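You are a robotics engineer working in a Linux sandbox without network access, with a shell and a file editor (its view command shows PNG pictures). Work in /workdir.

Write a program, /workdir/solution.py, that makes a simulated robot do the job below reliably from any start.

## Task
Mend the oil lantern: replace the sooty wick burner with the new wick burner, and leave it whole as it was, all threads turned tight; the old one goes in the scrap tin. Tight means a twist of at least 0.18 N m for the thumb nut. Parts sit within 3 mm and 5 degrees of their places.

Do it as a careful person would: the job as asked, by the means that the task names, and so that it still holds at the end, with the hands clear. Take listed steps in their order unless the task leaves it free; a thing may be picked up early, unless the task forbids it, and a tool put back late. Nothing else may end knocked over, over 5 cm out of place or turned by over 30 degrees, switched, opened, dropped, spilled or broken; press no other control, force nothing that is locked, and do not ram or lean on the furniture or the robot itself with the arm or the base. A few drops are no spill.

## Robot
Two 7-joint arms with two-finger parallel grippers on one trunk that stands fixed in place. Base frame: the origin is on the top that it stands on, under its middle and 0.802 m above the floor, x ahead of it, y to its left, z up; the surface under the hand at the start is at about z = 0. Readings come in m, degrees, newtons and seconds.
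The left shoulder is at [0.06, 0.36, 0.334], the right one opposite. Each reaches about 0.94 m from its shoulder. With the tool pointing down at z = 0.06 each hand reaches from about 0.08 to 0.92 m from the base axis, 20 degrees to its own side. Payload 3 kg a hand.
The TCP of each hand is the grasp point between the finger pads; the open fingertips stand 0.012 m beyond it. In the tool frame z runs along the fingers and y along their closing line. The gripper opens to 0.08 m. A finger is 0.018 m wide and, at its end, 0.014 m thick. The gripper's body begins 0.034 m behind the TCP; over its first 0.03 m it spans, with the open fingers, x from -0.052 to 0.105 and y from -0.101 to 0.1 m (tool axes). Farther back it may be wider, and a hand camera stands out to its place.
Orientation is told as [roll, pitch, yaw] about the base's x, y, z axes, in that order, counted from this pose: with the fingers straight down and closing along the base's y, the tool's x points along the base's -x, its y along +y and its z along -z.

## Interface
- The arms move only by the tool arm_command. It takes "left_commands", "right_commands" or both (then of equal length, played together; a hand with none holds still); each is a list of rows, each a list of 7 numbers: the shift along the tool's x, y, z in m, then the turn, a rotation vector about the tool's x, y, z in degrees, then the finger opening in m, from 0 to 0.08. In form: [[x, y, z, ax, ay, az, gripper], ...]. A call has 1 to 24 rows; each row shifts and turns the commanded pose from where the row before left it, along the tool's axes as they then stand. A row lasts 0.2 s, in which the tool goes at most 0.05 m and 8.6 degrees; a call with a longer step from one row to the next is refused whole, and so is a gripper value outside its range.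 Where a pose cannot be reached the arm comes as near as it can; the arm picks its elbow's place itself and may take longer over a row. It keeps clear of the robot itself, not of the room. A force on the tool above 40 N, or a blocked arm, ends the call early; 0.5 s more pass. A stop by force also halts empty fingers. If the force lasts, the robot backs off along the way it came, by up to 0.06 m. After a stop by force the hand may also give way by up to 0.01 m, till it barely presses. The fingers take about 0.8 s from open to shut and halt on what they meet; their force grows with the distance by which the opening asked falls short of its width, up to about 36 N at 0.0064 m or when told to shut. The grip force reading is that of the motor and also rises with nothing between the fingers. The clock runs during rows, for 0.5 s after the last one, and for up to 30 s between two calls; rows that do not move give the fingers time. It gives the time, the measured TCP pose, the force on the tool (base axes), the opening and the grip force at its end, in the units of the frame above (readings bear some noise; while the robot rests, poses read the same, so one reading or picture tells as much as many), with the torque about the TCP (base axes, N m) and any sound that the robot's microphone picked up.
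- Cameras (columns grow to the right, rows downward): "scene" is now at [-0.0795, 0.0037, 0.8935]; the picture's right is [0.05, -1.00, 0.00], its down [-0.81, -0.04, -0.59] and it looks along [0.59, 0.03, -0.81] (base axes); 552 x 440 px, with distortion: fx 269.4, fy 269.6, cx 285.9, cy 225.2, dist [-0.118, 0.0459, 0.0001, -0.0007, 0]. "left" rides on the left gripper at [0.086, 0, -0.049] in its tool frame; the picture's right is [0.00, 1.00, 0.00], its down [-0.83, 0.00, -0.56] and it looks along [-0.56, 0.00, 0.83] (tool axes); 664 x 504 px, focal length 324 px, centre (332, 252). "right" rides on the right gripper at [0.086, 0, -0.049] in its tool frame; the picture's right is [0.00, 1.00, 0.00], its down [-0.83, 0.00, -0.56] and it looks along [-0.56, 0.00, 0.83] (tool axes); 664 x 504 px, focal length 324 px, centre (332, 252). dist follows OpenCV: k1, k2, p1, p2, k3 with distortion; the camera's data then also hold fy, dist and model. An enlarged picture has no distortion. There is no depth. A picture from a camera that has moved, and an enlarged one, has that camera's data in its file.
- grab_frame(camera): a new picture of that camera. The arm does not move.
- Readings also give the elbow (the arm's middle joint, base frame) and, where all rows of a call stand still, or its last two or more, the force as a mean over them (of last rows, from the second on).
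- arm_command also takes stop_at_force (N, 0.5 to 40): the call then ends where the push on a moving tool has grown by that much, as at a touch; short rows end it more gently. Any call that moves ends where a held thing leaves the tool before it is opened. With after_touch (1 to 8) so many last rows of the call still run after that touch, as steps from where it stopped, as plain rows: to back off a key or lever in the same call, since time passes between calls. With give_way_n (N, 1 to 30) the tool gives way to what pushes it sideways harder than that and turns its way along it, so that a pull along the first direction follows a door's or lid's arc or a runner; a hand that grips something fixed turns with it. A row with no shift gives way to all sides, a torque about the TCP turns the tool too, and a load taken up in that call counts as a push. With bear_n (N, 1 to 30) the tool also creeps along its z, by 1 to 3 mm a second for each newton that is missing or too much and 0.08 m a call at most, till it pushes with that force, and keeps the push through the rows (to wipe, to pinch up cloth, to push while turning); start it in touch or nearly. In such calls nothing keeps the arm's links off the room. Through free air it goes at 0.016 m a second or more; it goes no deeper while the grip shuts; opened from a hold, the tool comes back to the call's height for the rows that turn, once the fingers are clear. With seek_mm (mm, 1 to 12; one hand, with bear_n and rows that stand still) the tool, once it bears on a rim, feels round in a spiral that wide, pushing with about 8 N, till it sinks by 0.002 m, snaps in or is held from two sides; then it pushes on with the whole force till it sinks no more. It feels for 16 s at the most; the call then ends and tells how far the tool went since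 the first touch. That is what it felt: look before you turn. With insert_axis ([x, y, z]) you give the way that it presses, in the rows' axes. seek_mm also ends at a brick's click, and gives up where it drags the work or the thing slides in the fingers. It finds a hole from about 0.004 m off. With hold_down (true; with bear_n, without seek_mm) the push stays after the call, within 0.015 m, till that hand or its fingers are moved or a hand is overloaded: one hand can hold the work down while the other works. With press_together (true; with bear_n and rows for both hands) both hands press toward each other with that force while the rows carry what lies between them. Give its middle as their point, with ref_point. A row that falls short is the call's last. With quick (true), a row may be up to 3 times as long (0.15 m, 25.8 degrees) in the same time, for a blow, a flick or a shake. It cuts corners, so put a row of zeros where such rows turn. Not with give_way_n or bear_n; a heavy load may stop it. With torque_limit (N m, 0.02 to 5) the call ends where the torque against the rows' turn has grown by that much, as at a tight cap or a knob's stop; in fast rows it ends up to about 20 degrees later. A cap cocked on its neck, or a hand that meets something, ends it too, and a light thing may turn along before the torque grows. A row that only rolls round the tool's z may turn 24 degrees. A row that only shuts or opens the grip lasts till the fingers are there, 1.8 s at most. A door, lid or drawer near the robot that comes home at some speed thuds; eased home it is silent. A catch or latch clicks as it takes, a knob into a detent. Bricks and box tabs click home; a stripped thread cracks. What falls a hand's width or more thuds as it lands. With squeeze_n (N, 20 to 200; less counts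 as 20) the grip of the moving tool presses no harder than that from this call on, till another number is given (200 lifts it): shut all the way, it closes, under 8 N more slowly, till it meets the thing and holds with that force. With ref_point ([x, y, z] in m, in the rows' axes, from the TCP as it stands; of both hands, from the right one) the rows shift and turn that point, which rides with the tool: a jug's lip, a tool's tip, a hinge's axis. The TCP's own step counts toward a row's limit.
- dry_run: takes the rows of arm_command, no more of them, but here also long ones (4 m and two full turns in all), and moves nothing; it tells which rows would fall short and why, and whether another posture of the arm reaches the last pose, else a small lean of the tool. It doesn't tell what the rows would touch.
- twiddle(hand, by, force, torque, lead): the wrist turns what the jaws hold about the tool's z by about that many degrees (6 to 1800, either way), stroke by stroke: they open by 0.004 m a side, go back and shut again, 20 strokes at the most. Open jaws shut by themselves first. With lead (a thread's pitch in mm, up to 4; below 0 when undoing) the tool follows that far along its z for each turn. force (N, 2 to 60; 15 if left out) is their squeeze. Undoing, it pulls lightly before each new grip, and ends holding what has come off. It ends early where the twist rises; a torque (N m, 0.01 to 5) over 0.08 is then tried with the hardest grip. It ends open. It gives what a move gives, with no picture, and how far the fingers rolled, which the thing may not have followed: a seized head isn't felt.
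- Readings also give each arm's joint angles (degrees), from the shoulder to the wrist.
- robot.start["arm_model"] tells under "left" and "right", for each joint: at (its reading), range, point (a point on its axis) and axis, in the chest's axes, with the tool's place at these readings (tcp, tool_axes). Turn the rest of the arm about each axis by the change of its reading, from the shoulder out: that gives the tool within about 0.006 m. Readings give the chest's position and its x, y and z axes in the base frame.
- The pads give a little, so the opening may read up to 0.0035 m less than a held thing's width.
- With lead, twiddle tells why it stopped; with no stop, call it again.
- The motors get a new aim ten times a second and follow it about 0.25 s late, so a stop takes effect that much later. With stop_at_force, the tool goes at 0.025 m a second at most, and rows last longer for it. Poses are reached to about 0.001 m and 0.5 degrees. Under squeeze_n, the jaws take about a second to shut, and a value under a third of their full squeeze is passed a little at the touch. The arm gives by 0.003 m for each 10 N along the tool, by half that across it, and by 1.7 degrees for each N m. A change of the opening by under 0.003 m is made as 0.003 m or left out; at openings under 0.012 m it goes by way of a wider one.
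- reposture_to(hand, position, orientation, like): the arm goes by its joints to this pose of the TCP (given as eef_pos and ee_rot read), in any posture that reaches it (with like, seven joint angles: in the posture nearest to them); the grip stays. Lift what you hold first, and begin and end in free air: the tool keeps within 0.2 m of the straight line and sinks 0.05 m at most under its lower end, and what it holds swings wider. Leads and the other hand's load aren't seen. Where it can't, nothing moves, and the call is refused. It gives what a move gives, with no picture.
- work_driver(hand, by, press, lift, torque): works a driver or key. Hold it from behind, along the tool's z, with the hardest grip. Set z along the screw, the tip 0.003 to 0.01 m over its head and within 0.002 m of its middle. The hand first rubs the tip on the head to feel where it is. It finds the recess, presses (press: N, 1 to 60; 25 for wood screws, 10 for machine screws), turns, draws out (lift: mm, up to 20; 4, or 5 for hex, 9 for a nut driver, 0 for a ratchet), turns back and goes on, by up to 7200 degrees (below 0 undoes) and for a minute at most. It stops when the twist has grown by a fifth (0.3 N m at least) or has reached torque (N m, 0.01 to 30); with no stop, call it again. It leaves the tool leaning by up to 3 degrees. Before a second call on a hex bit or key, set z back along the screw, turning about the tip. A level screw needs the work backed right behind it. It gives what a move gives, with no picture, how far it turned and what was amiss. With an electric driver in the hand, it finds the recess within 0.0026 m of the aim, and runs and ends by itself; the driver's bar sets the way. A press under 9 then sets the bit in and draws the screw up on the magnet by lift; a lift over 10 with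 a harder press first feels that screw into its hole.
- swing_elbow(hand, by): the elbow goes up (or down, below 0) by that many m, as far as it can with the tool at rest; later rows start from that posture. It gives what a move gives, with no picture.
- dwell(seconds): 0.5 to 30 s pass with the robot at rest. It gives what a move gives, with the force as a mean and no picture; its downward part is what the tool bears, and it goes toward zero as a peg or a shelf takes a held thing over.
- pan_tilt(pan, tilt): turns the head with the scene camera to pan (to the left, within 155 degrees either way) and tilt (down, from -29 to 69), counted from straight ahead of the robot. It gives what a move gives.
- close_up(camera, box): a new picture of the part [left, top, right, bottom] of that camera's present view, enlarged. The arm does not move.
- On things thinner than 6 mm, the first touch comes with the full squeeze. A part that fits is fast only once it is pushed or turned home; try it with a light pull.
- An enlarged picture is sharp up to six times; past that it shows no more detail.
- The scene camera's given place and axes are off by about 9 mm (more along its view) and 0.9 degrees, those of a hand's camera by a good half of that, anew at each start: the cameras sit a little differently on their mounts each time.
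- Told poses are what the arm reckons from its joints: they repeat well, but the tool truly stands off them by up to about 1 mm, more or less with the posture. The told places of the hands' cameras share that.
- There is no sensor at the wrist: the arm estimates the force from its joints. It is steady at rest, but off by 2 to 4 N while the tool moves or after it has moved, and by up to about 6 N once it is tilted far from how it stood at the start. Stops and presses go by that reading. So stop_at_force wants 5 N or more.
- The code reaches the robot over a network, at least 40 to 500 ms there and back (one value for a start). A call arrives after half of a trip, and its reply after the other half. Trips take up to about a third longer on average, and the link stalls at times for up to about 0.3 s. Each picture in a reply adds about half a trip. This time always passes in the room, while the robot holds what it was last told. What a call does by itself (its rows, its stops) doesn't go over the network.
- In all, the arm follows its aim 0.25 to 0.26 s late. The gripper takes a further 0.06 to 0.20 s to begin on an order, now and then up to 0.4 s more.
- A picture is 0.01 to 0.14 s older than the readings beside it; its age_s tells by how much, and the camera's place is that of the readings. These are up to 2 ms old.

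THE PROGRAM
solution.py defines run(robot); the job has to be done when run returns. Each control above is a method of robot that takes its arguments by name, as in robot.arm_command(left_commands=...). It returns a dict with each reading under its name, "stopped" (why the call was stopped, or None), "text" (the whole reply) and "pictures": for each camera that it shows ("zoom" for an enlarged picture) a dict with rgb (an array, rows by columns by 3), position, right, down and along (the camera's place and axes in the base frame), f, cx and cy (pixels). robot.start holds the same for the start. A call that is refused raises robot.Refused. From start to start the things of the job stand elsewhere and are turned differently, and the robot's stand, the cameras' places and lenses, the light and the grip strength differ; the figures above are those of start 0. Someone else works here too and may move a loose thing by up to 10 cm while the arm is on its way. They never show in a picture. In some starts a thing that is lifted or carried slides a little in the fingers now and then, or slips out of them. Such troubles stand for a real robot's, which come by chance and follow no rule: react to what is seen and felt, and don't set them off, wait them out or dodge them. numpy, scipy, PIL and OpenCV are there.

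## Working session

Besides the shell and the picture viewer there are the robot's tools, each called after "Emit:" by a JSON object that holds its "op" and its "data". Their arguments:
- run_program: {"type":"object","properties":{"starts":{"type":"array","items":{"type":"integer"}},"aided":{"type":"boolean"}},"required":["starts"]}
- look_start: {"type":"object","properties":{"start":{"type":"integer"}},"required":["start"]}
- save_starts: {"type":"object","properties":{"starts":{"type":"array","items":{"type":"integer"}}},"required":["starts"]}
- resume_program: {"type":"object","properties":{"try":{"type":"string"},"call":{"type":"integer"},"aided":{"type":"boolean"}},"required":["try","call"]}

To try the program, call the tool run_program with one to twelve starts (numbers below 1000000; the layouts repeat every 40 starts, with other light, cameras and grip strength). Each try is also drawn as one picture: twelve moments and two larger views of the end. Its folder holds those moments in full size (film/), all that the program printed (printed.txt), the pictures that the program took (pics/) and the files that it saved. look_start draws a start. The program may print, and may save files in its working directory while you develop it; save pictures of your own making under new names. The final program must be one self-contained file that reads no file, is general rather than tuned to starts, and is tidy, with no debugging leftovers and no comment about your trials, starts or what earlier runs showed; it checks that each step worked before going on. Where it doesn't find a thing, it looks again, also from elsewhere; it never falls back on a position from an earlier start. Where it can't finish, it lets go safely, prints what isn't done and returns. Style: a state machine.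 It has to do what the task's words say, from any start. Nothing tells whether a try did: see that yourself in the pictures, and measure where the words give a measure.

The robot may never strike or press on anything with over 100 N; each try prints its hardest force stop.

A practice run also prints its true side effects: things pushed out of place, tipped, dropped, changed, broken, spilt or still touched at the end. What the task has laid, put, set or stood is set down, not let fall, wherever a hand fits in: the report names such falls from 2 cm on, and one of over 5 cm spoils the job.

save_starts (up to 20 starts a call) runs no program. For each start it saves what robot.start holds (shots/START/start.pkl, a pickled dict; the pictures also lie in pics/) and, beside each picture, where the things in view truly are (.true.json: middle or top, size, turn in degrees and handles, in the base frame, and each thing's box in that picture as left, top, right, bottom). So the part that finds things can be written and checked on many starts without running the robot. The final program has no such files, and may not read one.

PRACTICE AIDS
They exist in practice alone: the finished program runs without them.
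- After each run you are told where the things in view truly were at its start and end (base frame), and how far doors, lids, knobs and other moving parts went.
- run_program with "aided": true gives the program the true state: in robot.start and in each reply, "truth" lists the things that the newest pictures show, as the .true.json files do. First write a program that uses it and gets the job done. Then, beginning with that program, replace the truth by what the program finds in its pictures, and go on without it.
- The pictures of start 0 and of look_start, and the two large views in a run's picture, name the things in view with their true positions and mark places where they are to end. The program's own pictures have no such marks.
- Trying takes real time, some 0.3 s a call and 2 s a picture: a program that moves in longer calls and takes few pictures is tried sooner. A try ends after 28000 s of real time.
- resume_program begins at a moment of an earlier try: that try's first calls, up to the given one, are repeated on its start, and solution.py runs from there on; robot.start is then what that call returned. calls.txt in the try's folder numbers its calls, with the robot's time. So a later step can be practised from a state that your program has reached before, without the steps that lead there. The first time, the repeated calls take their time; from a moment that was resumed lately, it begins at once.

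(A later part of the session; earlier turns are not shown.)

```bash
cd /workdir; sed -n 420,860p dev/core.py
```

```text
    def __init__(self, robot, side):
        self.robot, self.side, self.reply = robot, side, robot.start
        self.aim = self.pose
        self.gap = FULLY_OPEN
        self.rows = []

    def reading(self, name):
        return np.array(self.reply[f"{self.side}_{name}"])

    @property
    def pose(self):
        return stance(self.reading("eef_pos"), *self.reading("ee_rot")[::-1])

    @property
    def width(self):
        return float(self.reading("width"))

    def row(self, shift=(0, 0, 0), turn=(0, 0, 0)):
        shift, turn = np.round(shift, 4), np.round(turn, 2)
        self.rows.append([*map(float, shift * TOOL_AXES), *map(float, turn * TOOL_AXES), self.gap])
        self.aim = self.aim @ rigid(shift, turn)

    def row_to(self, pose):
        step = inv(self.aim) @ pose
        self.row(step[:3, 3], Rotation.from_matrix(step[:3, :3]).as_rotvec(degrees=True))

    def send(self, **options):
        """Plays the rows that were lined up; tells whether the call was stopped."""
        rows, self.rows = self.rows, []
        self.reply = self.robot.arm_command(**{f"{self.side}_commands": rows}, **options)
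        stopped = self.reply["stopped"]
        if stopped and "row's line" in stopped:
            self.aim[2, 3] = self.pose[2, 3]
        elif stopped:
            self.aim = self.pose
        return bool(stopped)

    def move(self, target, pace=0.04, **options):
        """Goes straight to the target, easing in and out; tells whether it fell short.

        Half of what the hand misses its aim by is made good in the next move.
        """
        for _ in range(5):
            start = coordinates(self.aim)
            way = coordinates(target) - start
            count = max(norm(way[:3]) / pace, norm(way[3:]) / 7.5)
            part = 1 / max(np.ceil(count / 19), 1)
            shares = np.r_[1, 2, np.full(int(count * part), 3), 2, 1] if count > 0.5 else np.ones(1)
            for share in np.cumsum(shares) / shares.sum():
                point = start + share * part * way
                self.row_to(stance(point[:3], *point[3:]))
            self.row()
            if self.send(**options):
                return True
            miss = coordinates(self.pose) - coordinates(self.aim)
            arrived = norm(miss[:3]) < 0.002 and norm(miss[3:]) < 1.5
            point = coordinates(self.aim) + (0.5 if arrived else 1) * miss
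            self.aim = stance(point[:3], *point[3:])
            if arrived and part == 1:
                return False
        return True

    def reposture(self, place, joints):
        self.reply = self.robot.reposture_to(hand=self.side, position=list(place), orientation=[0, 0, 0], like=list(joints))
        self.aim = self.pose

    def press(self, depth, force):
        """Feels its way straight down; tells whether it met anything."""
        count = int(np.clip(depth / 0.0015, 1, 22))
        for _ in range(count):
            self.row_to(raised(self.aim, -depth / count))
        self.row()
        return self.send(stop_at_force=force)

    def grip(self, gap, **options):
        self.gap = gap
        self.row()
        self.row()
        self.send(**options)
        return self.width

    def roll(self, angle, step=22.5):
        count = int(np.ceil(abs(angle) / step - 1e-6))
        for _ in range(count):
            self.row(turn=(0, 0, angle / count))
        self.row()


@lru_cache
def hand_outside(gap):
    """Points on the outside of the hand and the wrist, and the bounding planes of each part, in the hand's frame."""
    finger = ((0, PALM), (0, -0.012), (0.018, -0.012), (0.032, 0.008), (0.048, 0.024))
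    fingers = [[(x, side * (gap / 2 + y), z) for x in (-0.009, 0.009) for y, z in finger] for side in (-1, 1)]
    body = lattice((-0.032, 0, 0.032), ticks(0.104, 0.013), (PALM, 0.08))
    keel = ((-0.105, 0.08), (-0.105, 0.056), (-0.09, 0.047), (-0.07, 0.036), (-0.05, PALM), (0.052, 0.05), (0.052, 0.08))
    spine = [(x, y, z) for x, z in keel for y in (-0.022, 0, 0.022)]
    wrist = [(*0.06 * way, z) for way in unit(np.arange(0, 360, 20)) for z in (0.11, 0.15, 0.19, 0.23, 0.27)]
    parts = (*fingers, body, spine, wrist)
    return np.vstack(parts), [ConvexHull(part).equations for part in parts]


def finger_faces(gap):
    """The sides of the two fingers that face the camera, in the hand's frame."""
    face = np.array([(0, -0.012), (0.014, -0.012), (0.07, 0.04), (0.03, 0.04), (0, 0.012)]) + (gap / 2, 0)
    return [np.c_[np.full(len(face), -0.009), face * (side, 1)] for side in (-1, 1)]


# ------------------------------------------------------------------------------------------- bench

REACH = 0.77  # from the shoulder, with the fingers straight down and the elbow well up
STROKE = 90  # of the wrist on a nut
PITCHES = np.arange(-33, 58, 3)  # at which the hand stays clear of the board at its lowest grip
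LEANS = (-33, -15, 0, 15, 30, 45)  # pitches that are tried for getting at a thing
CLUTTER_TOP = LEVEL + 0.011
AIRSPACE = BOARD_HALF + (0.14, 0.08)  # over and round the board, free of furniture


def best_pitch(grasp):
    """The pitch of the hand at which a thing held like this is best set down, and what is then amiss.

    Upright is best, on its side comes next, and upside down is the worst that is stable.
    """
    tilts = np.array([tilt_of(stance((0, 0, 0), pitch=pitch) @ grasp) for pitch in PITCHES])
    amiss = np.min([2 * abs(tilts - stable) + 0.45 * stable for stable in (0, 90, 180)], 0) + 0.05 * abs(PITCHES)
    return PITCHES[amiss.argmin()], amiss.min()


class Thing:
    """A part of the lantern, with its seat there."""

    def __init__(self, name, kind, seat, fitted=True):
        self.name, self.kind, self.seat, self.fitted = name, kind, rigid(seat), fitted
        self.pose = None  # where it was last seen off its seat
        self.spot = None  # where it is to be parked
        self.rise = 0.0  # how far a nut has come up its stud
        self.astray = False  # it may lie anywhere and any way up


class Bench:
    """What is known of the things on the work board, and of the room that they leave the hand."""

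    def __init__(self, shoulder):
        self.shoulder = shoulder
        self.board = self.lantern = self.tin = None
        self.clutter = np.zeros((0, 2))  # places on the board that are not bare
        self.blocked = []  # poses that the hand did not get to
        self.nuts = [Thing(f"{which} thumb nut", NUT, (x, 0, PLATE_TOP))
                     for which, x in (("first", -POST_X), ("second", POST_X))]
        self.hood = Thing("hood", HOOD, (0, 0, POST_TOP))
        self.chimney = Thing("chimney", CHIMNEY, (0, 0, DECK))
        self.old = Thing("sooty burner", OLD_BURNER, (0, 0, DECK))
        self.new = Thing("new burner", NEW_BURNER, (0, 0, DECK), fitted=False)
        self.things = [*self.nuts, self.hood, self.chimney, self.old, self.new]

    def all_over(self, margin=0.0):
        return carry(self.board, lattice(np.arange(-0.15 - margin, 0.2 + margin, 0.1), ticks(0.4 + margin, 0.1)))

    def seat_of(self, thing):
        return self.lantern @ raised(thing.seat, thing.rise)

    def pose_of(self, thing):
        return self.seat_of(thing) if thing.fitted else thing.pose

    def lantern_shape(self):
        shape = FRAME + ([] if self.old.fitted or self.new.fitted else SOCKET)
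        for nut in self.nuts:
            if not nut.fitted:
                shape.append(stud(PLATE_TOP if self.hood.fitted else POST_TOP, nut.seat[0, 3]))
        for thing in self.things:
            if thing.fitted:
                shape += placed(thing.kind.shape, raised(thing.seat, thing.rise), thing not in (self.old, self.chimney))
        return shape

    def lantern_top(self):
        return LEVEL + (POST_TOP + HOOD.height if self.hood.fitted else STUD_TOP)

    def ways_to_lie(self, thing, places, tilts):
        """Poses in which a fallen thing may have come to rest: at these places, or on the lantern."""
        ledges = carry(self.lantern, lattice((-0.04, 0.04), (0,), (DECK + 0.004, PLATE_TOP)))
        return [resting(thing.kind, place, tilt, heading) for place in (*places, *ledges) for tilt in tilts
                for heading in np.arange(0, 360, 15 if thing.kind.height > 0.05 or thing is self.hood else 30)
                if tilt % 180 or not heading or (thing is self.hood and heading < 180)]

    def could_rest(self, thing, pose):
        """Whether a thing at this pose would neither be sunk in what bears it nor float."""
        middle, bottom = points_of(thing.kind.shape, pose).mean(0), lowest(thing.kind.shape, pose)
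        floor = LEVEL * (abs(carry(inv(self.board), middle)[:2]) < BOARD_HALF - 0.02).all()
        return bottom > floor - 0.004 and (bottom < LEVEL + TIN_RIM or norm((middle - self.lantern[:3, 3])[:2]) < 0.08)

    def is_seated(self, thing):
        off = inv(self.lantern @ thing.seat) @ thing.pose
        square = abs(off[1, 0]) < 0.1 or thing is not self.hood
        return square and tilt_of(off) < 8 and norm(off[:2, 3]) < 0.003 and off[2, 3] < 0.003 + THREAD_LENGTH * (thing.kind is NUT)

    def is_in_tin(self, thing):
        middle = carry(inv(self.tin) @ thing.pose, (0, 0, thing.kind.height / 2))
        return (abs(middle[:2]) < TIN_HALF - 0.01).all()

    def stands_free(self, thing):
        """Whether the thing stands upright on the board where the hand can take it from straight above."""
        foot = thing.pose[:3, 3]
        hand = stance(foot + (0, 0, thing.kind.grip), self.pick_yaw(thing))
        room = self.clearance(hand, thing.kind.gap, self.obstacles(thing))
        return tilt_of(thing.pose) < 12 and abs(foot[2] - LEVEL) < 0.003 and room > 0.004

    def obstacles(self, but, place=None):
        """Upright cylinders, as x, y, top and radius, round everything but one thing; of the clutter, what is near."""
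        rim = [(x, y) for x in ticks(TIN_HALF[0], 0.013) for y in (-TIN_HALF[1], TIN_HALF[1])]
        rim += [(x, y) for x in (-TIN_HALF[0], TIN_HALF[0]) for y in ticks(TIN_HALF[1], 0.0125)]
        found = [(self.tin, (x, y, TIN_RIM), 0.007) for x, y in rim]
        found += [(self.lantern, (0, 0, DECK), BASE_RADIUS), (self.lantern, (0, 0, RING_TOP), 0.032)]
        for thing in self.things:
            if thing is not but:
                pose, kind = self.pose_of(thing), thing.kind
                found.append((pose, (0, 0, kind.height), KNOB_RADIUS if thing is self.hood else kind.radius))
                if thing is self.hood:
                    found += [(pose, (x, y, 0.004), 0.017) for x in ticks(0.052, 0.026) for y in (-0.015, 0.015)]
        near = norm(self.clutter - (self.pose_of(but)[:3, 3] if place is None else place)[:2], axis=1) < 0.11
        return np.array([(*carry(pose, top), radius) for pose, top, radius in found]
                        + [(x, y, CLUTTER_TOP, 0.0035) for x, y in self.clutter[near]])

    def forearm_points(self, pose):
        """Points round the end of the forearm, which stands off the hand's axis toward the shoulder."""
        wrist, axis = carry(pose, (0, 0, WRIST)), pose[:3, 2]
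        back = np.r_[self.shoulder - wrist[:2], 0]
        back -= (back @ axis) * axis
        return wrist + 0.088 * back / norm(back) + 0.05 * lattice((-1, 1), (-1, 1), (-1, 1))

    def clearance(self, pose, gap, obstacles):
        """The room that the hand has at this pose and opening, within the arm's reach and the wrist's travel.

        Whatever stands between the board and the robot counts as a steep slope. Beyond the board's
        airspace, and where the hand was stopped before, there is little room.
        """
        points, parts = hand_outside(gap)
        points = np.vstack([carry(pose, points), self.forearm_points(pose)])
        posts = carry(inv(pose) @ self.lantern, POSTS)
        aside = norm(points[:, None, :2] - obstacles[:, :2], axis=2) - obstacles[:, 3]
        above = points[:, None, 2] - obstacles[:, 2]
        local = carry(inv(self.board), points)
        inside = (AIRSPACE - abs(np.c_[local[:, 0].clip(0), local[:, 1]])).min()
        marks, (yaw, pitch, _) = lattice((-0.1, 0), (-0.05, 0.05), (0, WRIST)), angles(pose)
        return min(np.maximum(aside, 10 * above).min(), 0.005 + max(inside, 0.05 * inside),
                   *((posts @ planes[:, :3].T + planes[:, 3]).max(1).min() - 0.005 for planes in parts),
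                   *(0.1 * abs(carry(pose, marks) - carry(other, marks)).max() - 0.003 for other in self.blocked),
                   np.maximum((abs(local[:, :2]) - BOARD_HALF).max(1), 10 * local[:, 2]).min(),
                   (local[:, 0] + BOARD_HALF[0] + 0.03 + 0.4 * local[:, 2]).min(),
                   REACH + 0.01 - norm(carry(pose, (0, 0, WRIST))[:2] - self.shoulder),
                   0.003 * (yaw - self.bearing(pose[:3, 3]) + 107 + min(pitch, 0)))

    def bearing(self, place):
        return heading_of(place[:2] - self.shoulder)

    def within_wrist(self, place, yaws, sweep=0):
        """Those of these yaws, and of their opposites, that the wrist can take at this place."""
        low, high = max(self.bearing(place) - 105, -115) + sweep, min(self.bearing(place) + 195, 225) - sweep
        return [yaw for yaw in np.add.outer(yaws, (-360, -180, 0, 180, 360)).ravel() if low <= yaw <= high]

    def best_yaw(self, foot, thing, yaws=None, sweep=0):
        """The yaw that suits the wrist and leaves the upright hand most room."""
        bearing, place, obstacles = self.bearing(foot), np.add(foot, (0, 0, thing.kind.grip)), self.obstacles(thing, foot)
        return max(self.within_wrist(foot, bearing + ticks(80, 10) if yaws is None else yaws, sweep),
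                   key=lambda yaw: min(self.clearance(stance(place, yaw), thing.kind.gap, obstacles), 0.025) - 2e-5 * abs(yaw - bearing))

    def pick_yaw(self, thing):
        return self.best_yaw(thing.pose[:3, 3], thing, [yaw_of(thing.pose) + 90] if thing is self.hood else None)

    def seat_yaw(self, thing):
        """The yaw at which the hand gets at a thing on the lantern, past the posts and the knob."""
        turns = (90,) if thing is self.hood else (0,) if thing.kind is NUT else (-35, 35)
        return self.best_yaw(self.seat_of(thing)[:3, 3], thing, yaw_of(self.lantern) + np.array(turns),
                             sweep=STROKE / 2 * (thing.kind is NUT))

    def leaning(self, place, yaw):
        """A pose of the hand, with the fingers leaning outward where it cannot get there upright."""
        away = place[:2] - self.shoulder
        lean = np.clip((norm(away) - REACH + 0.01) * 250, 0, 30)
        return rigid(place, lean * np.r_[away[1], -away[0], 0] / norm(away)) @ stance((0, 0, 0), yaw)

    def way_to_take(self, thing):
        """The pose of the hand round a thing however it lies, or None if there is no room for one.

        The closing line is level, and square to the thing's axis if that can be. The more of its fall
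        can be undone with that grip, the better.
        """
        pose, kind, obstacles = thing.pose, thing.kind, self.obstacles(thing)
        place, ways = grip_point(kind, pose), []
        for yaw in self.within_wrist(place, heading_of(pose[:3, 2]) + np.arange(0, 180, 10)):
            askew = abs(unit(yaw + 90) @ pose[:2, 2]) + (thing is self.hood) * abs(unit(yaw + 90) @ pose[:2, 1])
            for pitch, lift in product(LEANS, (0, 0.008)):
                hand = stance(place + (0, 0, lift), yaw, pitch)
                grasp = inv(hand) @ pose
                if (askew > 0.4 and kind is not NUT or points_of(kind.shape, grasp)[:, 2].max() > PALM - 0.002
                        or thing is self.hood and tilt_of(grasp) > 97):
                    continue
                room = min(self.clearance(hand @ rigid((0, 0, back)), kind.gap, obstacles) for back in (0, 0.025, 0.05))
                amiss = abs(pitch) if thing is self.old else best_pitch(grasp)[1] + 0.1 * abs(pitch)
                amiss += 100 * askew + 0.02 * abs(yaw - self.bearing(place)) + 3e3 * lift
                if room > -0.002:
                    ways.append((amiss + 3e4 * max(0.005 - room, 0), hand))
        return min(ways, key=lambda way: way[0], default=(0, None))[1]

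    def way_to_shove(self, thing):
        """The poses between which the shut fingers push a thing out of a corner.

        What lies on its side is pushed along its axis, lest it roll away; the hood is pushed broadside,
        which tips it off its knob.
        """
        pose, obstacles, points = thing.pose, self.obstacles(thing), points_of(thing.kind.shape, thing.pose)
        middle = carry(pose, (0, 0, 0 if thing is self.hood else thing.kind.height / 2))
        middle[2] = max(middle[2], points[:, 2].min() + LOWEST_GRIP, points[:, 2].max() - PALM + 0.004)
        radius = norm((points - middle)[:, :2], axis=1).max()
        with_thing = np.vstack([obstacles, (*middle[:2], points[:, 2].max(), radius)])
        in_the_way = obstacles[obstacles[:, 2] > points[:, 2].min() + 0.003]
        axis = pose[:3, 1 if thing is self.hood else 2]
        ways = []
        for turn in np.arange(0, 360, 20):
            way = np.r_[unit(heading_of(axis) + turn), 0]
            start, end, goal = middle - (radius + 0.035) * way, middle + 0.01 * way, middle + (radius + 0.03) * way
            space = min((norm(in_the_way[:, :2] - goal[:2], axis=1) - in_the_way[:, 3]).min(),
                        (BOARD_HALF - abs(carry(inv(self.board), goal)[:2])).min(), 0.08)
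            for yaw, pitch in product(self.within_wrist(middle, heading_of(way) + np.arange(0, 180, 30)), LEANS):
                poses = stance(start, yaw, pitch), stance(end, yaw, pitch)
                room = min(self.clearance(poses[0], 0.0, with_thing), self.clearance(poses[1], 0.0, obstacles))
                if room > -0.002:
                    ways.append((20 * min(room, 0.005) + space - 0.1 * abs(np.cross(axis, way)[2]) - 1e-4 * abs(pitch), poses))
        if not ways:
            raise Setback(f"there is no room to get at the {thing.name}")
        return max(ways, key=lambda way: way[0])[1]

    def open_cells(self, thing, step=0.01, briefly=False):
        """Places on the board, and how much room to spare this thing and the hand round it would have there.

        Briefly, it may also lie where others are to be parked.
        """
        cells = carry(self.board, lattice(np.arange(0.09 - BOARD_HALF[0], BOARD_HALF[0] - 0.05, step), ticks(0.4, step)))
        xy, own = cells[:, :2], thing.kind
        taken = [(self.lantern[:2, 3], BASE_RADIUS, STUD_TOP), (self.tin[:2, 3], norm(TIN_HALF), TIN_RIM)]
        taken += [(pose[:2, 3], 0.02, 0) for pose in self.blocked]
        for other in self.things:
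            place = other.spot if other.fitted else other.pose[:3, 3]
            if other is not thing and place is not None and not (briefly and other.fitted):
                taken.append((place[:2], other.kind.radius, other.kind.height))
        room = np.minimum(REACH - 0.02 - norm(xy - self.shoulder, axis=1),
                          (BOARD_HALF - abs(carry(inv(self.board), cells)[:, :2])).min(1) - own.radius - 0.025)
        for place, radius, height in taken:
            apart = max(radius + own.radius + 0.04, (0.12 + radius) * (height > 0.05), (0.12 + own.radius) * (own.height > 0.05))
            room = np.minimum(room, norm(xy - place, axis=1) - apart)
        if len(self.clutter):
            room = np.minimum(room, norm(xy[:, None] - self.clutter, axis=2).min(1) - own.radius - 0.03)
        return cells, room

    def free_spot(self, thing):
        cells, room = self.open_cells(thing)
        return cells[np.argmax(np.minimum(room, 0.005) - 0.02 * norm(cells - self.lantern[:3, 3], axis=1))]

    def way_to_stand(self, thing, grasp):
        """The pose of the hand that sets a stray thing down in the open.

        The thing comes upright if this grip allows it. Else it is laid with room for a grip that will,
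        even if it rolls a little.
        """
        kind, pitch = thing.kind, best_pitch(grasp)[0]
        down = stance((0, 0, 0), pitch=pitch)
        middle = carry(down @ grasp, (0, 0, kind.height / 2))
        down[:3, 3] = *-middle[:2], max(-lowest(kind.shape, down @ grasp), LOWEST_GRIP) + 0.002
        laid, poses = down @ grasp, [down]
        if laid[2, 2] < 0.5:
            again = stance(grip_point(kind, laid), heading_of(-laid[:3, 2]), PITCHES[0])
            poses += [again @ rigid((0, rolled, 0)) for rolled in (-0.025, 0.025)]
        cells, room = self.open_cells(thing, 0.025, briefly=len(poses) > 1)
        ways = []
        for index in np.argsort(-room)[:150]:
            obstacles = self.obstacles(thing, cells[index])
            for turn in np.arange(-75, 91 if abs(pitch) > 35 else 166, 30):
                if (turn + yaw_of(poses[-1]) + 60) % 360 < 230:
                    frame = stance(cells[index], self.bearing(cells[index]) + turn)
                    spare = min(self.clearance(frame @ pose, kind.gap, obstacles) for pose in poses)
                    ways.append((min(spare, 0.018) + 0.1 * min(room[index], 0.02) - 1e-5 * abs(turn), frame @ down))
        return max(ways, key=lambda way: way[0])[1]


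# --------------------------------------------------------------------------------------------- job

class State(Enum):
    SURVEY = auto()
    CALIBRATE = auto()
    TAKE_STOCK = auto()
    NEXT_TASK = auto()
    UNSCREW = auto()
    TAKE_OFF = auto()
    PICK_UP = auto()
    PARK = auto()
    SCRAP = auto()
    FIT = auto()
    SCREW_DOWN = auto()
    TIGHTEN = auto()
    INSPECT = auto()
    FIND_LANTERN = auto()
    HUNT = auto()
    RETRIEVE = auto()
    SHOVE = auto()
    STAND_UP = auto()
    TURN_BACK = auto()
    GIVE_UP = auto()
    WITHDRAW = auto()
    DONE = auto()


Task = namedtuple("Task", "thing goal")

SURVEY_PLACES = [(0.47, -0.33, 0.42), (0.47, -0.15, 0.42), (0.47, 0.03, 0.42)]
EASY_PLACE, EASY_POSTURE = (0.72, -0.36, 0.33), (0, 24, 0, 88, 0, 68, 0)
IDLE_PLACE = (0.42, 0.47, 0.42)  # of the left hand
PECKS = [(*0.00045 * np.sqrt(k) * unit(137.5 * k), 0) for k in range(14)]
TIGHT = 0.2  # N m
MAX_VISITS = 16  # to one state, for one task
MAX_SETBACKS = 40


class Job:
    """The state machine. Each state is the method of that name, and gives the state to go on with."""

    def __init__(self, robot):
        self.robot = robot
        self.hand = Hand(robot, "right")
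        self.bench = bench = Bench(np.add(robot.start["chest position"], robot.start["arm_model"]["right"]["point"][0])[:2])
        self.mount, self.grey = np.eye(4), np.full(3, 180.0)
        self.overview, self.offsets, self.doubtful = [], [], []
        self.held, self.grasp = None, None
        self.first_yaw, self.lantern_lost = None, False
        self.visits, self.setbacks = Counter(), 0
        self.tasks = [Task(thing, State.PARK) for thing in (*bench.nuts, bench.hood, bench.chimney)]
        self.tasks += [Task(bench.old, State.SCRAP)]
        self.tasks += [Task(thing, State.FIT) for thing in (bench.new, bench.chimney, bench.hood, *bench.nuts)]

    def run(self):
        state = State.SURVEY
        while state is not State.DONE:
            self.visits[state] += state is not State.NEXT_TASK
```

```bash
cd /workdir; sed -n 860,1200p dev/core.py
```

```text
            self.visits[state] += state is not State.NEXT_TASK
            if self.visits[state] > MAX_VISITS:
                state = State.DONE if state is State.WITHDRAW else State.GIVE_UP
                continue
            try:
                state = getattr(self, state.name.lower())()
            except (Setback, self.robot.Refused) as trouble:
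                print(f"{state.name}: {trouble}")
                state = self.after_setback(state)

    def after_setback(self, state):
        self.hand.rows, self.hand.aim = [], self.hand.pose
        self.setbacks += 1
        if state is State.WITHDRAW:
            return state
        if self.setbacks > MAX_SETBACKS:
            return State.GIVE_UP
        return State.SURVEY if self.bench.tin is None else State.NEXT_TASK

    def task_done(self):
        self.tasks.pop(0)
        self.visits.clear()
        self.doubtful, self.bench.blocked = [], []
        return State.NEXT_TASK

    # ---- looking

    def look(self):
        """Takes a picture. The camera's told place is rid of its steady offset from the arm's readings."""
        picture = self.robot.grab_frame(camera="right")["pictures"]["right"]
        self.offsets.append(picture["position"] - carry(self.hand.pose, LENS))
        hand = rigid(self.offsets[-1] - np.median(self.offsets, 0)) @ self.hand.pose
        view = View(picture, hand, self.mount, self.grey)
        for face in finger_faces(self.hand.width):
            view.screen(carry(hand, face))
        return view

    def look_at(self, place, yaw):
        """Takes a picture of a place from a little way off, at this yaw. The hand stays over the board."""
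        board = self.bench.board
        spot = carry(inv(board), np.r_[place[:2] - 0.06 * unit(yaw), self.travel_height()])
        spot[:2] = spot[:2].clip(0.03 - BOARD_HALF, BOARD_HALF + (0.04, -0.03))
        self.travel(self.bench.leaning(carry(board, spot), yaw))
        return self.look()

    def look_around(self, place, turn=0):
        return [self.look_at(place, self.bench.bearing(place) + turn + side) for side in (-70, 40, 150)]

    def look_over_table(self):
        views = []
        for place in sorted(SURVEY_PLACES, key=lambda place: norm(place - self.hand.aim[:3, 3])):
            self.travel(stance(place))
            views.append(self.look())
        return views

    def see_lantern(self, view):
        """Brings the lantern's pose up to date; tells how far it was off."""
        shape, before = self.bench.lantern_shape(), self.bench.lantern
        seen = fit([view], shape, before, TURNING, spans=(4, 3, 2))
        if seen.quality < 0.6:
            guesses = [before @ stance((0, 0, 0), turn) for turn in ticks(20, 4)]
            other = locate([view], shape, guesses, lattice(ticks(0.02, 0.002), ticks(0.02, 0.002)), TURNING, blur=2)
            seen = max(seen, other, key=lambda sighting: sighting.quality)
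        if seen.quality < 0.48:
            self.lantern_lost = True
            raise Setback("the lantern is not where it was")
        self.bench.lantern = seen.pose
        return norm((seen.pose - before)[:2, 3])

    def see_held(self, view):
        """Measures how the held thing sits in the fingers, then screens it off in the view."""
        thing, hand = self.held, view.hand
        shifts = lattice(ticks(0.006, 0.001), (0,), ticks(0.009, 0.001)) @ hand[:3, :3].T
        slack = np.array((0.001, 0.005, 0.005, 3, 1, 3) if thing.kind is HOOD else (0.005, 0.001, 0.005, 0.3, 2, 0))
        seen = locate([view], thing.kind.shape, [hand @ self.grasp], shifts, slack * (1, 1, 1, 0, 0, 1), blur=2)
        guesses = [hand @ stance((0, 0, 0), yaw, pitch) @ self.grasp
                   for pitch in ticks(21, 3) for yaw in ticks(28 * (thing.kind is HOOD), 4)]
        swung = locate([view], thing.kind.shape, guesses, shifts, slack, blur=2, tries=6)
        if swung.quality > seen.quality + 0.08:
            seen = swung
        if seen.quality < max(thing.kind.sure, 0.3):
            thing.astray = True
            raise Setback(f"cannot make out the {thing.name} in the fingers")
        self.grasp = inv(hand) @ seen.pose
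        for part in thing.kind.shape:
            view.screen(carry(seen.pose, part.points))

    def see_standing(self, thing, view):
        """Brings the pose of a loose, upright thing up to date; tells how far it was off."""
        before = thing.pose
        seen = search([view], thing.kind.shape, [before[:3, 3]], yaw_of(before) + ticks(20, 10) if thing.kind is HOOD else None)
        if seen.quality < thing.kind.sure:
            thing.astray = True
            raise Setback(f"the {thing.name} does not stand where it should")
        thing.pose = seen.pose
        return norm((seen.pose - before)[:2, 3])

    def see_seated(self, thing, views):
        """Measures a thing on its seat; gives its pose."""
        seen = fit(views, thing.kind.shape, self.bench.seat_of(thing), RISING, (10, 6, 3, 2))
        if seen.quality < 0.75 * thing.kind.sure:
            thing.pose, thing.fitted, thing.astray = self.bench.seat_of(thing), False, True
            self.lantern_lost = True
            raise Setback(f"cannot make out the {thing.name} on its seat")
        if thing.kind is NUT:
            thing.rise = seen.pose[2, 3] - (self.bench.lantern @ thing.seat)[2, 3]
        return seen.pose

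    def see_fallen(self, thing, views, places, tilts):
        """Seeks a thing any way up, at these places and on the lantern, but not where its like are known to be."""
        bench, cue = self.bench, thing.kind.shape[0].cue
        seated = fit(views, thing.kind.shape, bench.seat_of(thing), RISING, (6, 4, 3, 2))
        shape = [part._replace(cue=part.cue or cue) for part in thing.kind.shape]
        avoid = [points_of(other.kind.shape, bench.pose_of(other)).mean(0) for other in bench.things
                 if other is not thing and other.kind.shape[0].cue == cue]
        if cue in ("green", "glass"):
            greens = placed(FRAME, bench.lantern) + placed(HOOD.shape, bench.pose_of(bench.hood)) * (thing is not bench.hood)
            for view, part in product(views, greens):
                view.paint_out(part.points)

        def credible(pose):
            in_view = sum(view.shows(view.pixels(points_of(shape, pose))).mean() for view in views)
            return bench.could_rest(thing, pose) * min(in_view / 2, 1)

        offsets = ticks(0.05, 0.004)
        seen = locate(views, shape, bench.ways_to_lie(thing, places, tilts), lattice(offsets, offsets), FREE,
                      tries=24, avoid=avoid + self.doubtful, credible=credible)
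        if seated.quality > max(seen.quality - 0.05, thing.kind.plain):
            return seated
        return seen._replace(pose=right_way_up(seen.pose, thing.pose)) if thing is bench.chimney else seen

    # ---- moving

    def travel_height(self):
        return self.bench.lantern_top() + 0.025 + (norm(self.grasp[:3, 3]) if self.held else 0.012)

    def go(self, target, pace=0.04, **options):
        """Goes straight to the target; where it is stopped, it backs away along the way it came."""
        start = self.hand.aim
        stopped = self.hand.move(target, min(pace, 0.02) if self.held else pace, **options)
        self.check_grip()
        if stopped:
            self.bench.blocked.append(target)
            self.hand.move(start, 0.01, stop_at_force=20)
            raise Setback("the hand was stopped on its way")

    def rise(self, pace=0.04):
        if self.hand.aim[2, 3] < self.travel_height() - 0.002:
            self.go(raised(self.hand.aim, self.travel_height() - self.hand.aim[2, 3]), pace)

    def travel(self, target):
        """Goes up, across over the top of the lantern, and down to the target."""
        self.rise()
        self.go(raised(target, max(self.travel_height() - target[2, 3], 0)))
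        if target[2, 3] < self.travel_height() - 0.001:
            self.go(target)

    def unwind(self):
        """Brings the arm back to an easy posture, high over the table, if its elbow or wrist has wound round."""
        joints = self.hand.reading("joint angles")
        if abs(joints[2]) > (60 if self.held else 35) or not -205 < joints[6] < 115:
            self.rise()
            self.hand.move(stance(EASY_PLACE), 0.02)
            with suppress(self.robot.Refused):
                self.hand.reposture(EASY_PLACE, EASY_POSTURE)
            self.check_grip()

    def check_grip(self):
        thing = self.held
        if thing and ("left the tool" in str(self.hand.reply["stopped"]) or self.hand.width < 0.45 * thing.kind.width):
            self.held, thing.pose, thing.astray = None, self.hand.pose @ self.grasp, True
            raise Setback(f"the {thing.name} slipped out of the fingers")

    def pinch(self, thing):
        width = self.hand.grip(0.0, squeeze_n=thing.kind.squeeze)
        if abs(width - thing.kind.width) > (0.5 * thing.kind.width if thing.astray else 0.004):
            raise Setback(f"the fingers did not close on the {thing.name}")
        return width

    def take(self, thing, pose, target):
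        """Brings the open fingers round the thing at this pose, takes hold of it and lifts it, unless it is caught."""
        self.go(target, 0.005, stop_at_force=8)
        self.pinch(thing)
        self.now_holding(thing, pose)
        caught = self.hand.move(self.hand.aim @ rigid((0, 0, 0.05 if thing.astray else 0.02)), 0.003, stop_at_force=10)
        self.check_grip()
        if caught:
            self.hand.move(target, 0.003, stop_at_force=20)
            self.open_fingers()
            thing.astray = self.lantern_lost = True
            raise Setback(f"the {thing.name} is caught on something")
        self.rise(0.01)

    def now_holding(self, thing, pose):
        if thing.kind is not HOOD and not thing.astray:
            pose = stance(pose[:3, 3], yaw_of(self.hand.pose))
        self.held, self.grasp = thing, inv(self.hand.pose) @ pose
        thing.pose, thing.fitted = pose, False

    def lower(self, target, beyond=0.002):
        """Lowers the held thing till it bears, twice if that was early; tells how far above the target that was."""
        for _ in range(2):
            self.hand.press(self.hand.aim[2, 3] - target[2, 3] + beyond, 5)
            self.check_grip()
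            short = self.hand.pose[2, 3] - target[2, 3]
            if short < 0.0015:
                break
        return short

    def set_down(self, target, floor):
        """Sets the held thing down by touch, on a floor at this height, with the hand over this target."""
        thing = self.held
        gap = min(lowest(thing.kind.shape, target @ self.grasp), target[2, 3] - 0.015) - floor
        target = raised(target, -gap)
        self.travel(raised(target, 0.045))
        self.go(raised(target, 0.014), 0.005, stop_at_force=8)
        if self.lower(target, 0.008) > 0.012:
            self.bench.blocked.append(target)
            raise Setback(f"something is in the way of the {thing.name}")
        pose = self.hand.pose @ self.grasp
        thing.pose = pose if thing.astray else stance((*pose[:2, 3], floor), yaw_of(pose))
        self.let_go()

    def open_fingers(self):
        self.hand.row_to(raised(self.hand.aim, max(self.hand.pose[2, 3] - self.hand.aim[2, 3], 0)))
        self.hand.grip(self.held.kind.gap)
        self.held = None

    def let_go(self):
        kind = self.held.kind
        self.open_fingers()
        self.go(raised(self.hand.aim, kind.height - kind.grip + 0.035), 0.01)

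    def holding_at(self, pose, yaw):
        """The pose of the hand, at about this yaw, that brings the held thing to that upright pose."""
        return stance(pose[:3, 3], yaw + 90 * round(yaw_of(self.grasp) / 90)) @ inv(self.grasp)

    def hover_at_seat(self, thing, turn=0):
        """Brings the hand over a thing's seat and checks where the lantern is; gives the yaw to work at.

        With something in it, the hand goes a little farther, so that the camera sees past that.
        """
        bench, beyond = self.bench, rigid((0.025 + 0.3 * thing.kind.height if self.held else 0, 0, 0))
        for _ in range(3):
            self.travel(stance((*bench.seat_of(thing)[:2, 3], self.travel_height()), bench.seat_yaw(thing) + turn) @ beyond)
            view = self.look()
            if self.held:
                self.see_held(view)
            if self.see_lantern(view) < 0.004:
                return bench.seat_yaw(thing) + turn
        raise Setback("the lantern does not keep still")

    def feel_in(self, target, lead_in):
        """Tries the held thing on its seat at one spot after another; tells whether it went in."""
        for offset in PECKS:
            above = rigid(offset) @ raised(target, lead_in + 0.004)
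            if self.hand.aim[2, 3] < above[2, 3]:
                self.go(raised(self.hand.aim, above[2, 3] - self.hand.aim[2, 3]), 0.002)
            self.go(raised(above, 0.001), 0.002, stop_at_force=8)
            short = self.lower(target)
            if short < min(0.45 * lead_in, 0.003):
                return True
            if short > lead_in + 0.003:
                break
        return False

    def dip_in(self, target):
        """Leads the chimney into its ring edge first, so that the ring's wall centres it; tells whether it went in."""
        edge = target @ self.grasp @ rigid((0, 0.0275, 0))

        def tilted(slide, lift, tilt):
            return edge @ rigid((0, slide, lift), (-tilt, 0, 0)) @ inv(edge) @ target

        self.go(tilted(-0.004, CHIMNEY.lead_in + 0.004, 10), 0.003, stop_at_force=8)
        self.lower(tilted(-0.004, 0.005, 10))
        lift = self.hand.pose[2, 3] - tilted(-0.004, 0, 10)[2, 3] + 0.0005
        for slide, tilt in ((0.001, 10), (0.0015, 5), (0.002, 0)):
            self.go(tilted(slide, lift, tilt), 0.002, stop_at_force=12)
        return self.lower(target) < 0.003

    # ---- working a nut

    def centre_on(self, nut, turn):
        """Measures the nut on its stud and brings the open fingers round it, at this turn from the line of the posts."""
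        for _ in range(3):
            view = self.look()
            self.see_lantern(view)
            pose = self.see_seated(nut, [view])
            yaws = [yaw + turn for yaw in self.bench.within_wrist(pose[:3, 3], [yaw_of(self.bench.lantern)], STROKE / 2 - 5)
                    if abs(yaw + turn - yaw_of(self.hand.aim)) < 60]
            if not yaws:
                raise Setback("the lantern has turned farther than the wrist can follow")
            target = stance(pose[:3, 3] + (0, 0, NUT.grip), yaws[0])
            if self.hand.aim[2, 3] - target[2, 3] < 0.01:
                self.go(target, 0.005)
                return pose
            self.go(target, 0.005, stop_at_force=8)
        raise Setback(f"the fingers do not get round the {nut.name}")

    def stroke(self, nut, angle, **options):
        start = yaw_of(self.hand.aim)
        self.pinch(nut)
        self.hand.roll(angle)
        if options:
            self.hand.send(**options)
        self.roll_back(start)

    def roll_back(self, yaw):
        self.hand.gap = NUT.gap
        self.hand.row()
        self.hand.roll(yaw - yaw_of(self.hand.aim))
        self.hand.send()

    def comes_free(self, nut, pose):
        """Lifts the nut a little. If the lantern comes along, it puts both back."""
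        self.pinch(nut)
        self.see_lantern(self.look())
        self.now_holding(nut, pose)
        start = self.hand.aim
        self.go(raised(start, 0.004), 0.001)
        view, shape = self.look(), self.bench.lantern_shape()
        view.screen(points_of(NUT.shape, view.hand @ self.grasp))
        stayed, came = (fit([view], shape, raised(self.bench.lantern, lift), TURNING, (4, 3, 2)) for lift in (0, 0.004))
        if came.quality > stayed.quality:
            self.go(start, 0.001)
            self.held, nut.fitted = None, True
            self.hand.grip(NUT.gap)
        return not nut.fitted

    def twist(self):
        """Rolls the hand on by a small step; gives the torque that the wrist then reads."""
        self.hand.roll(-STROKE / 9, 5)
        self.hand.send()
        return self.hand.reading("wrist_torque")[2]

    def turn_till_tight(self, nut, idle):
        """Makes one stroke in small steps, bearing down so that the lantern stays put.

        The nut is tight once the wrist feels the twist and the nut holds against the hand, that is,
        once its knurls force the jaws apart or it takes the lantern along.
        """
```

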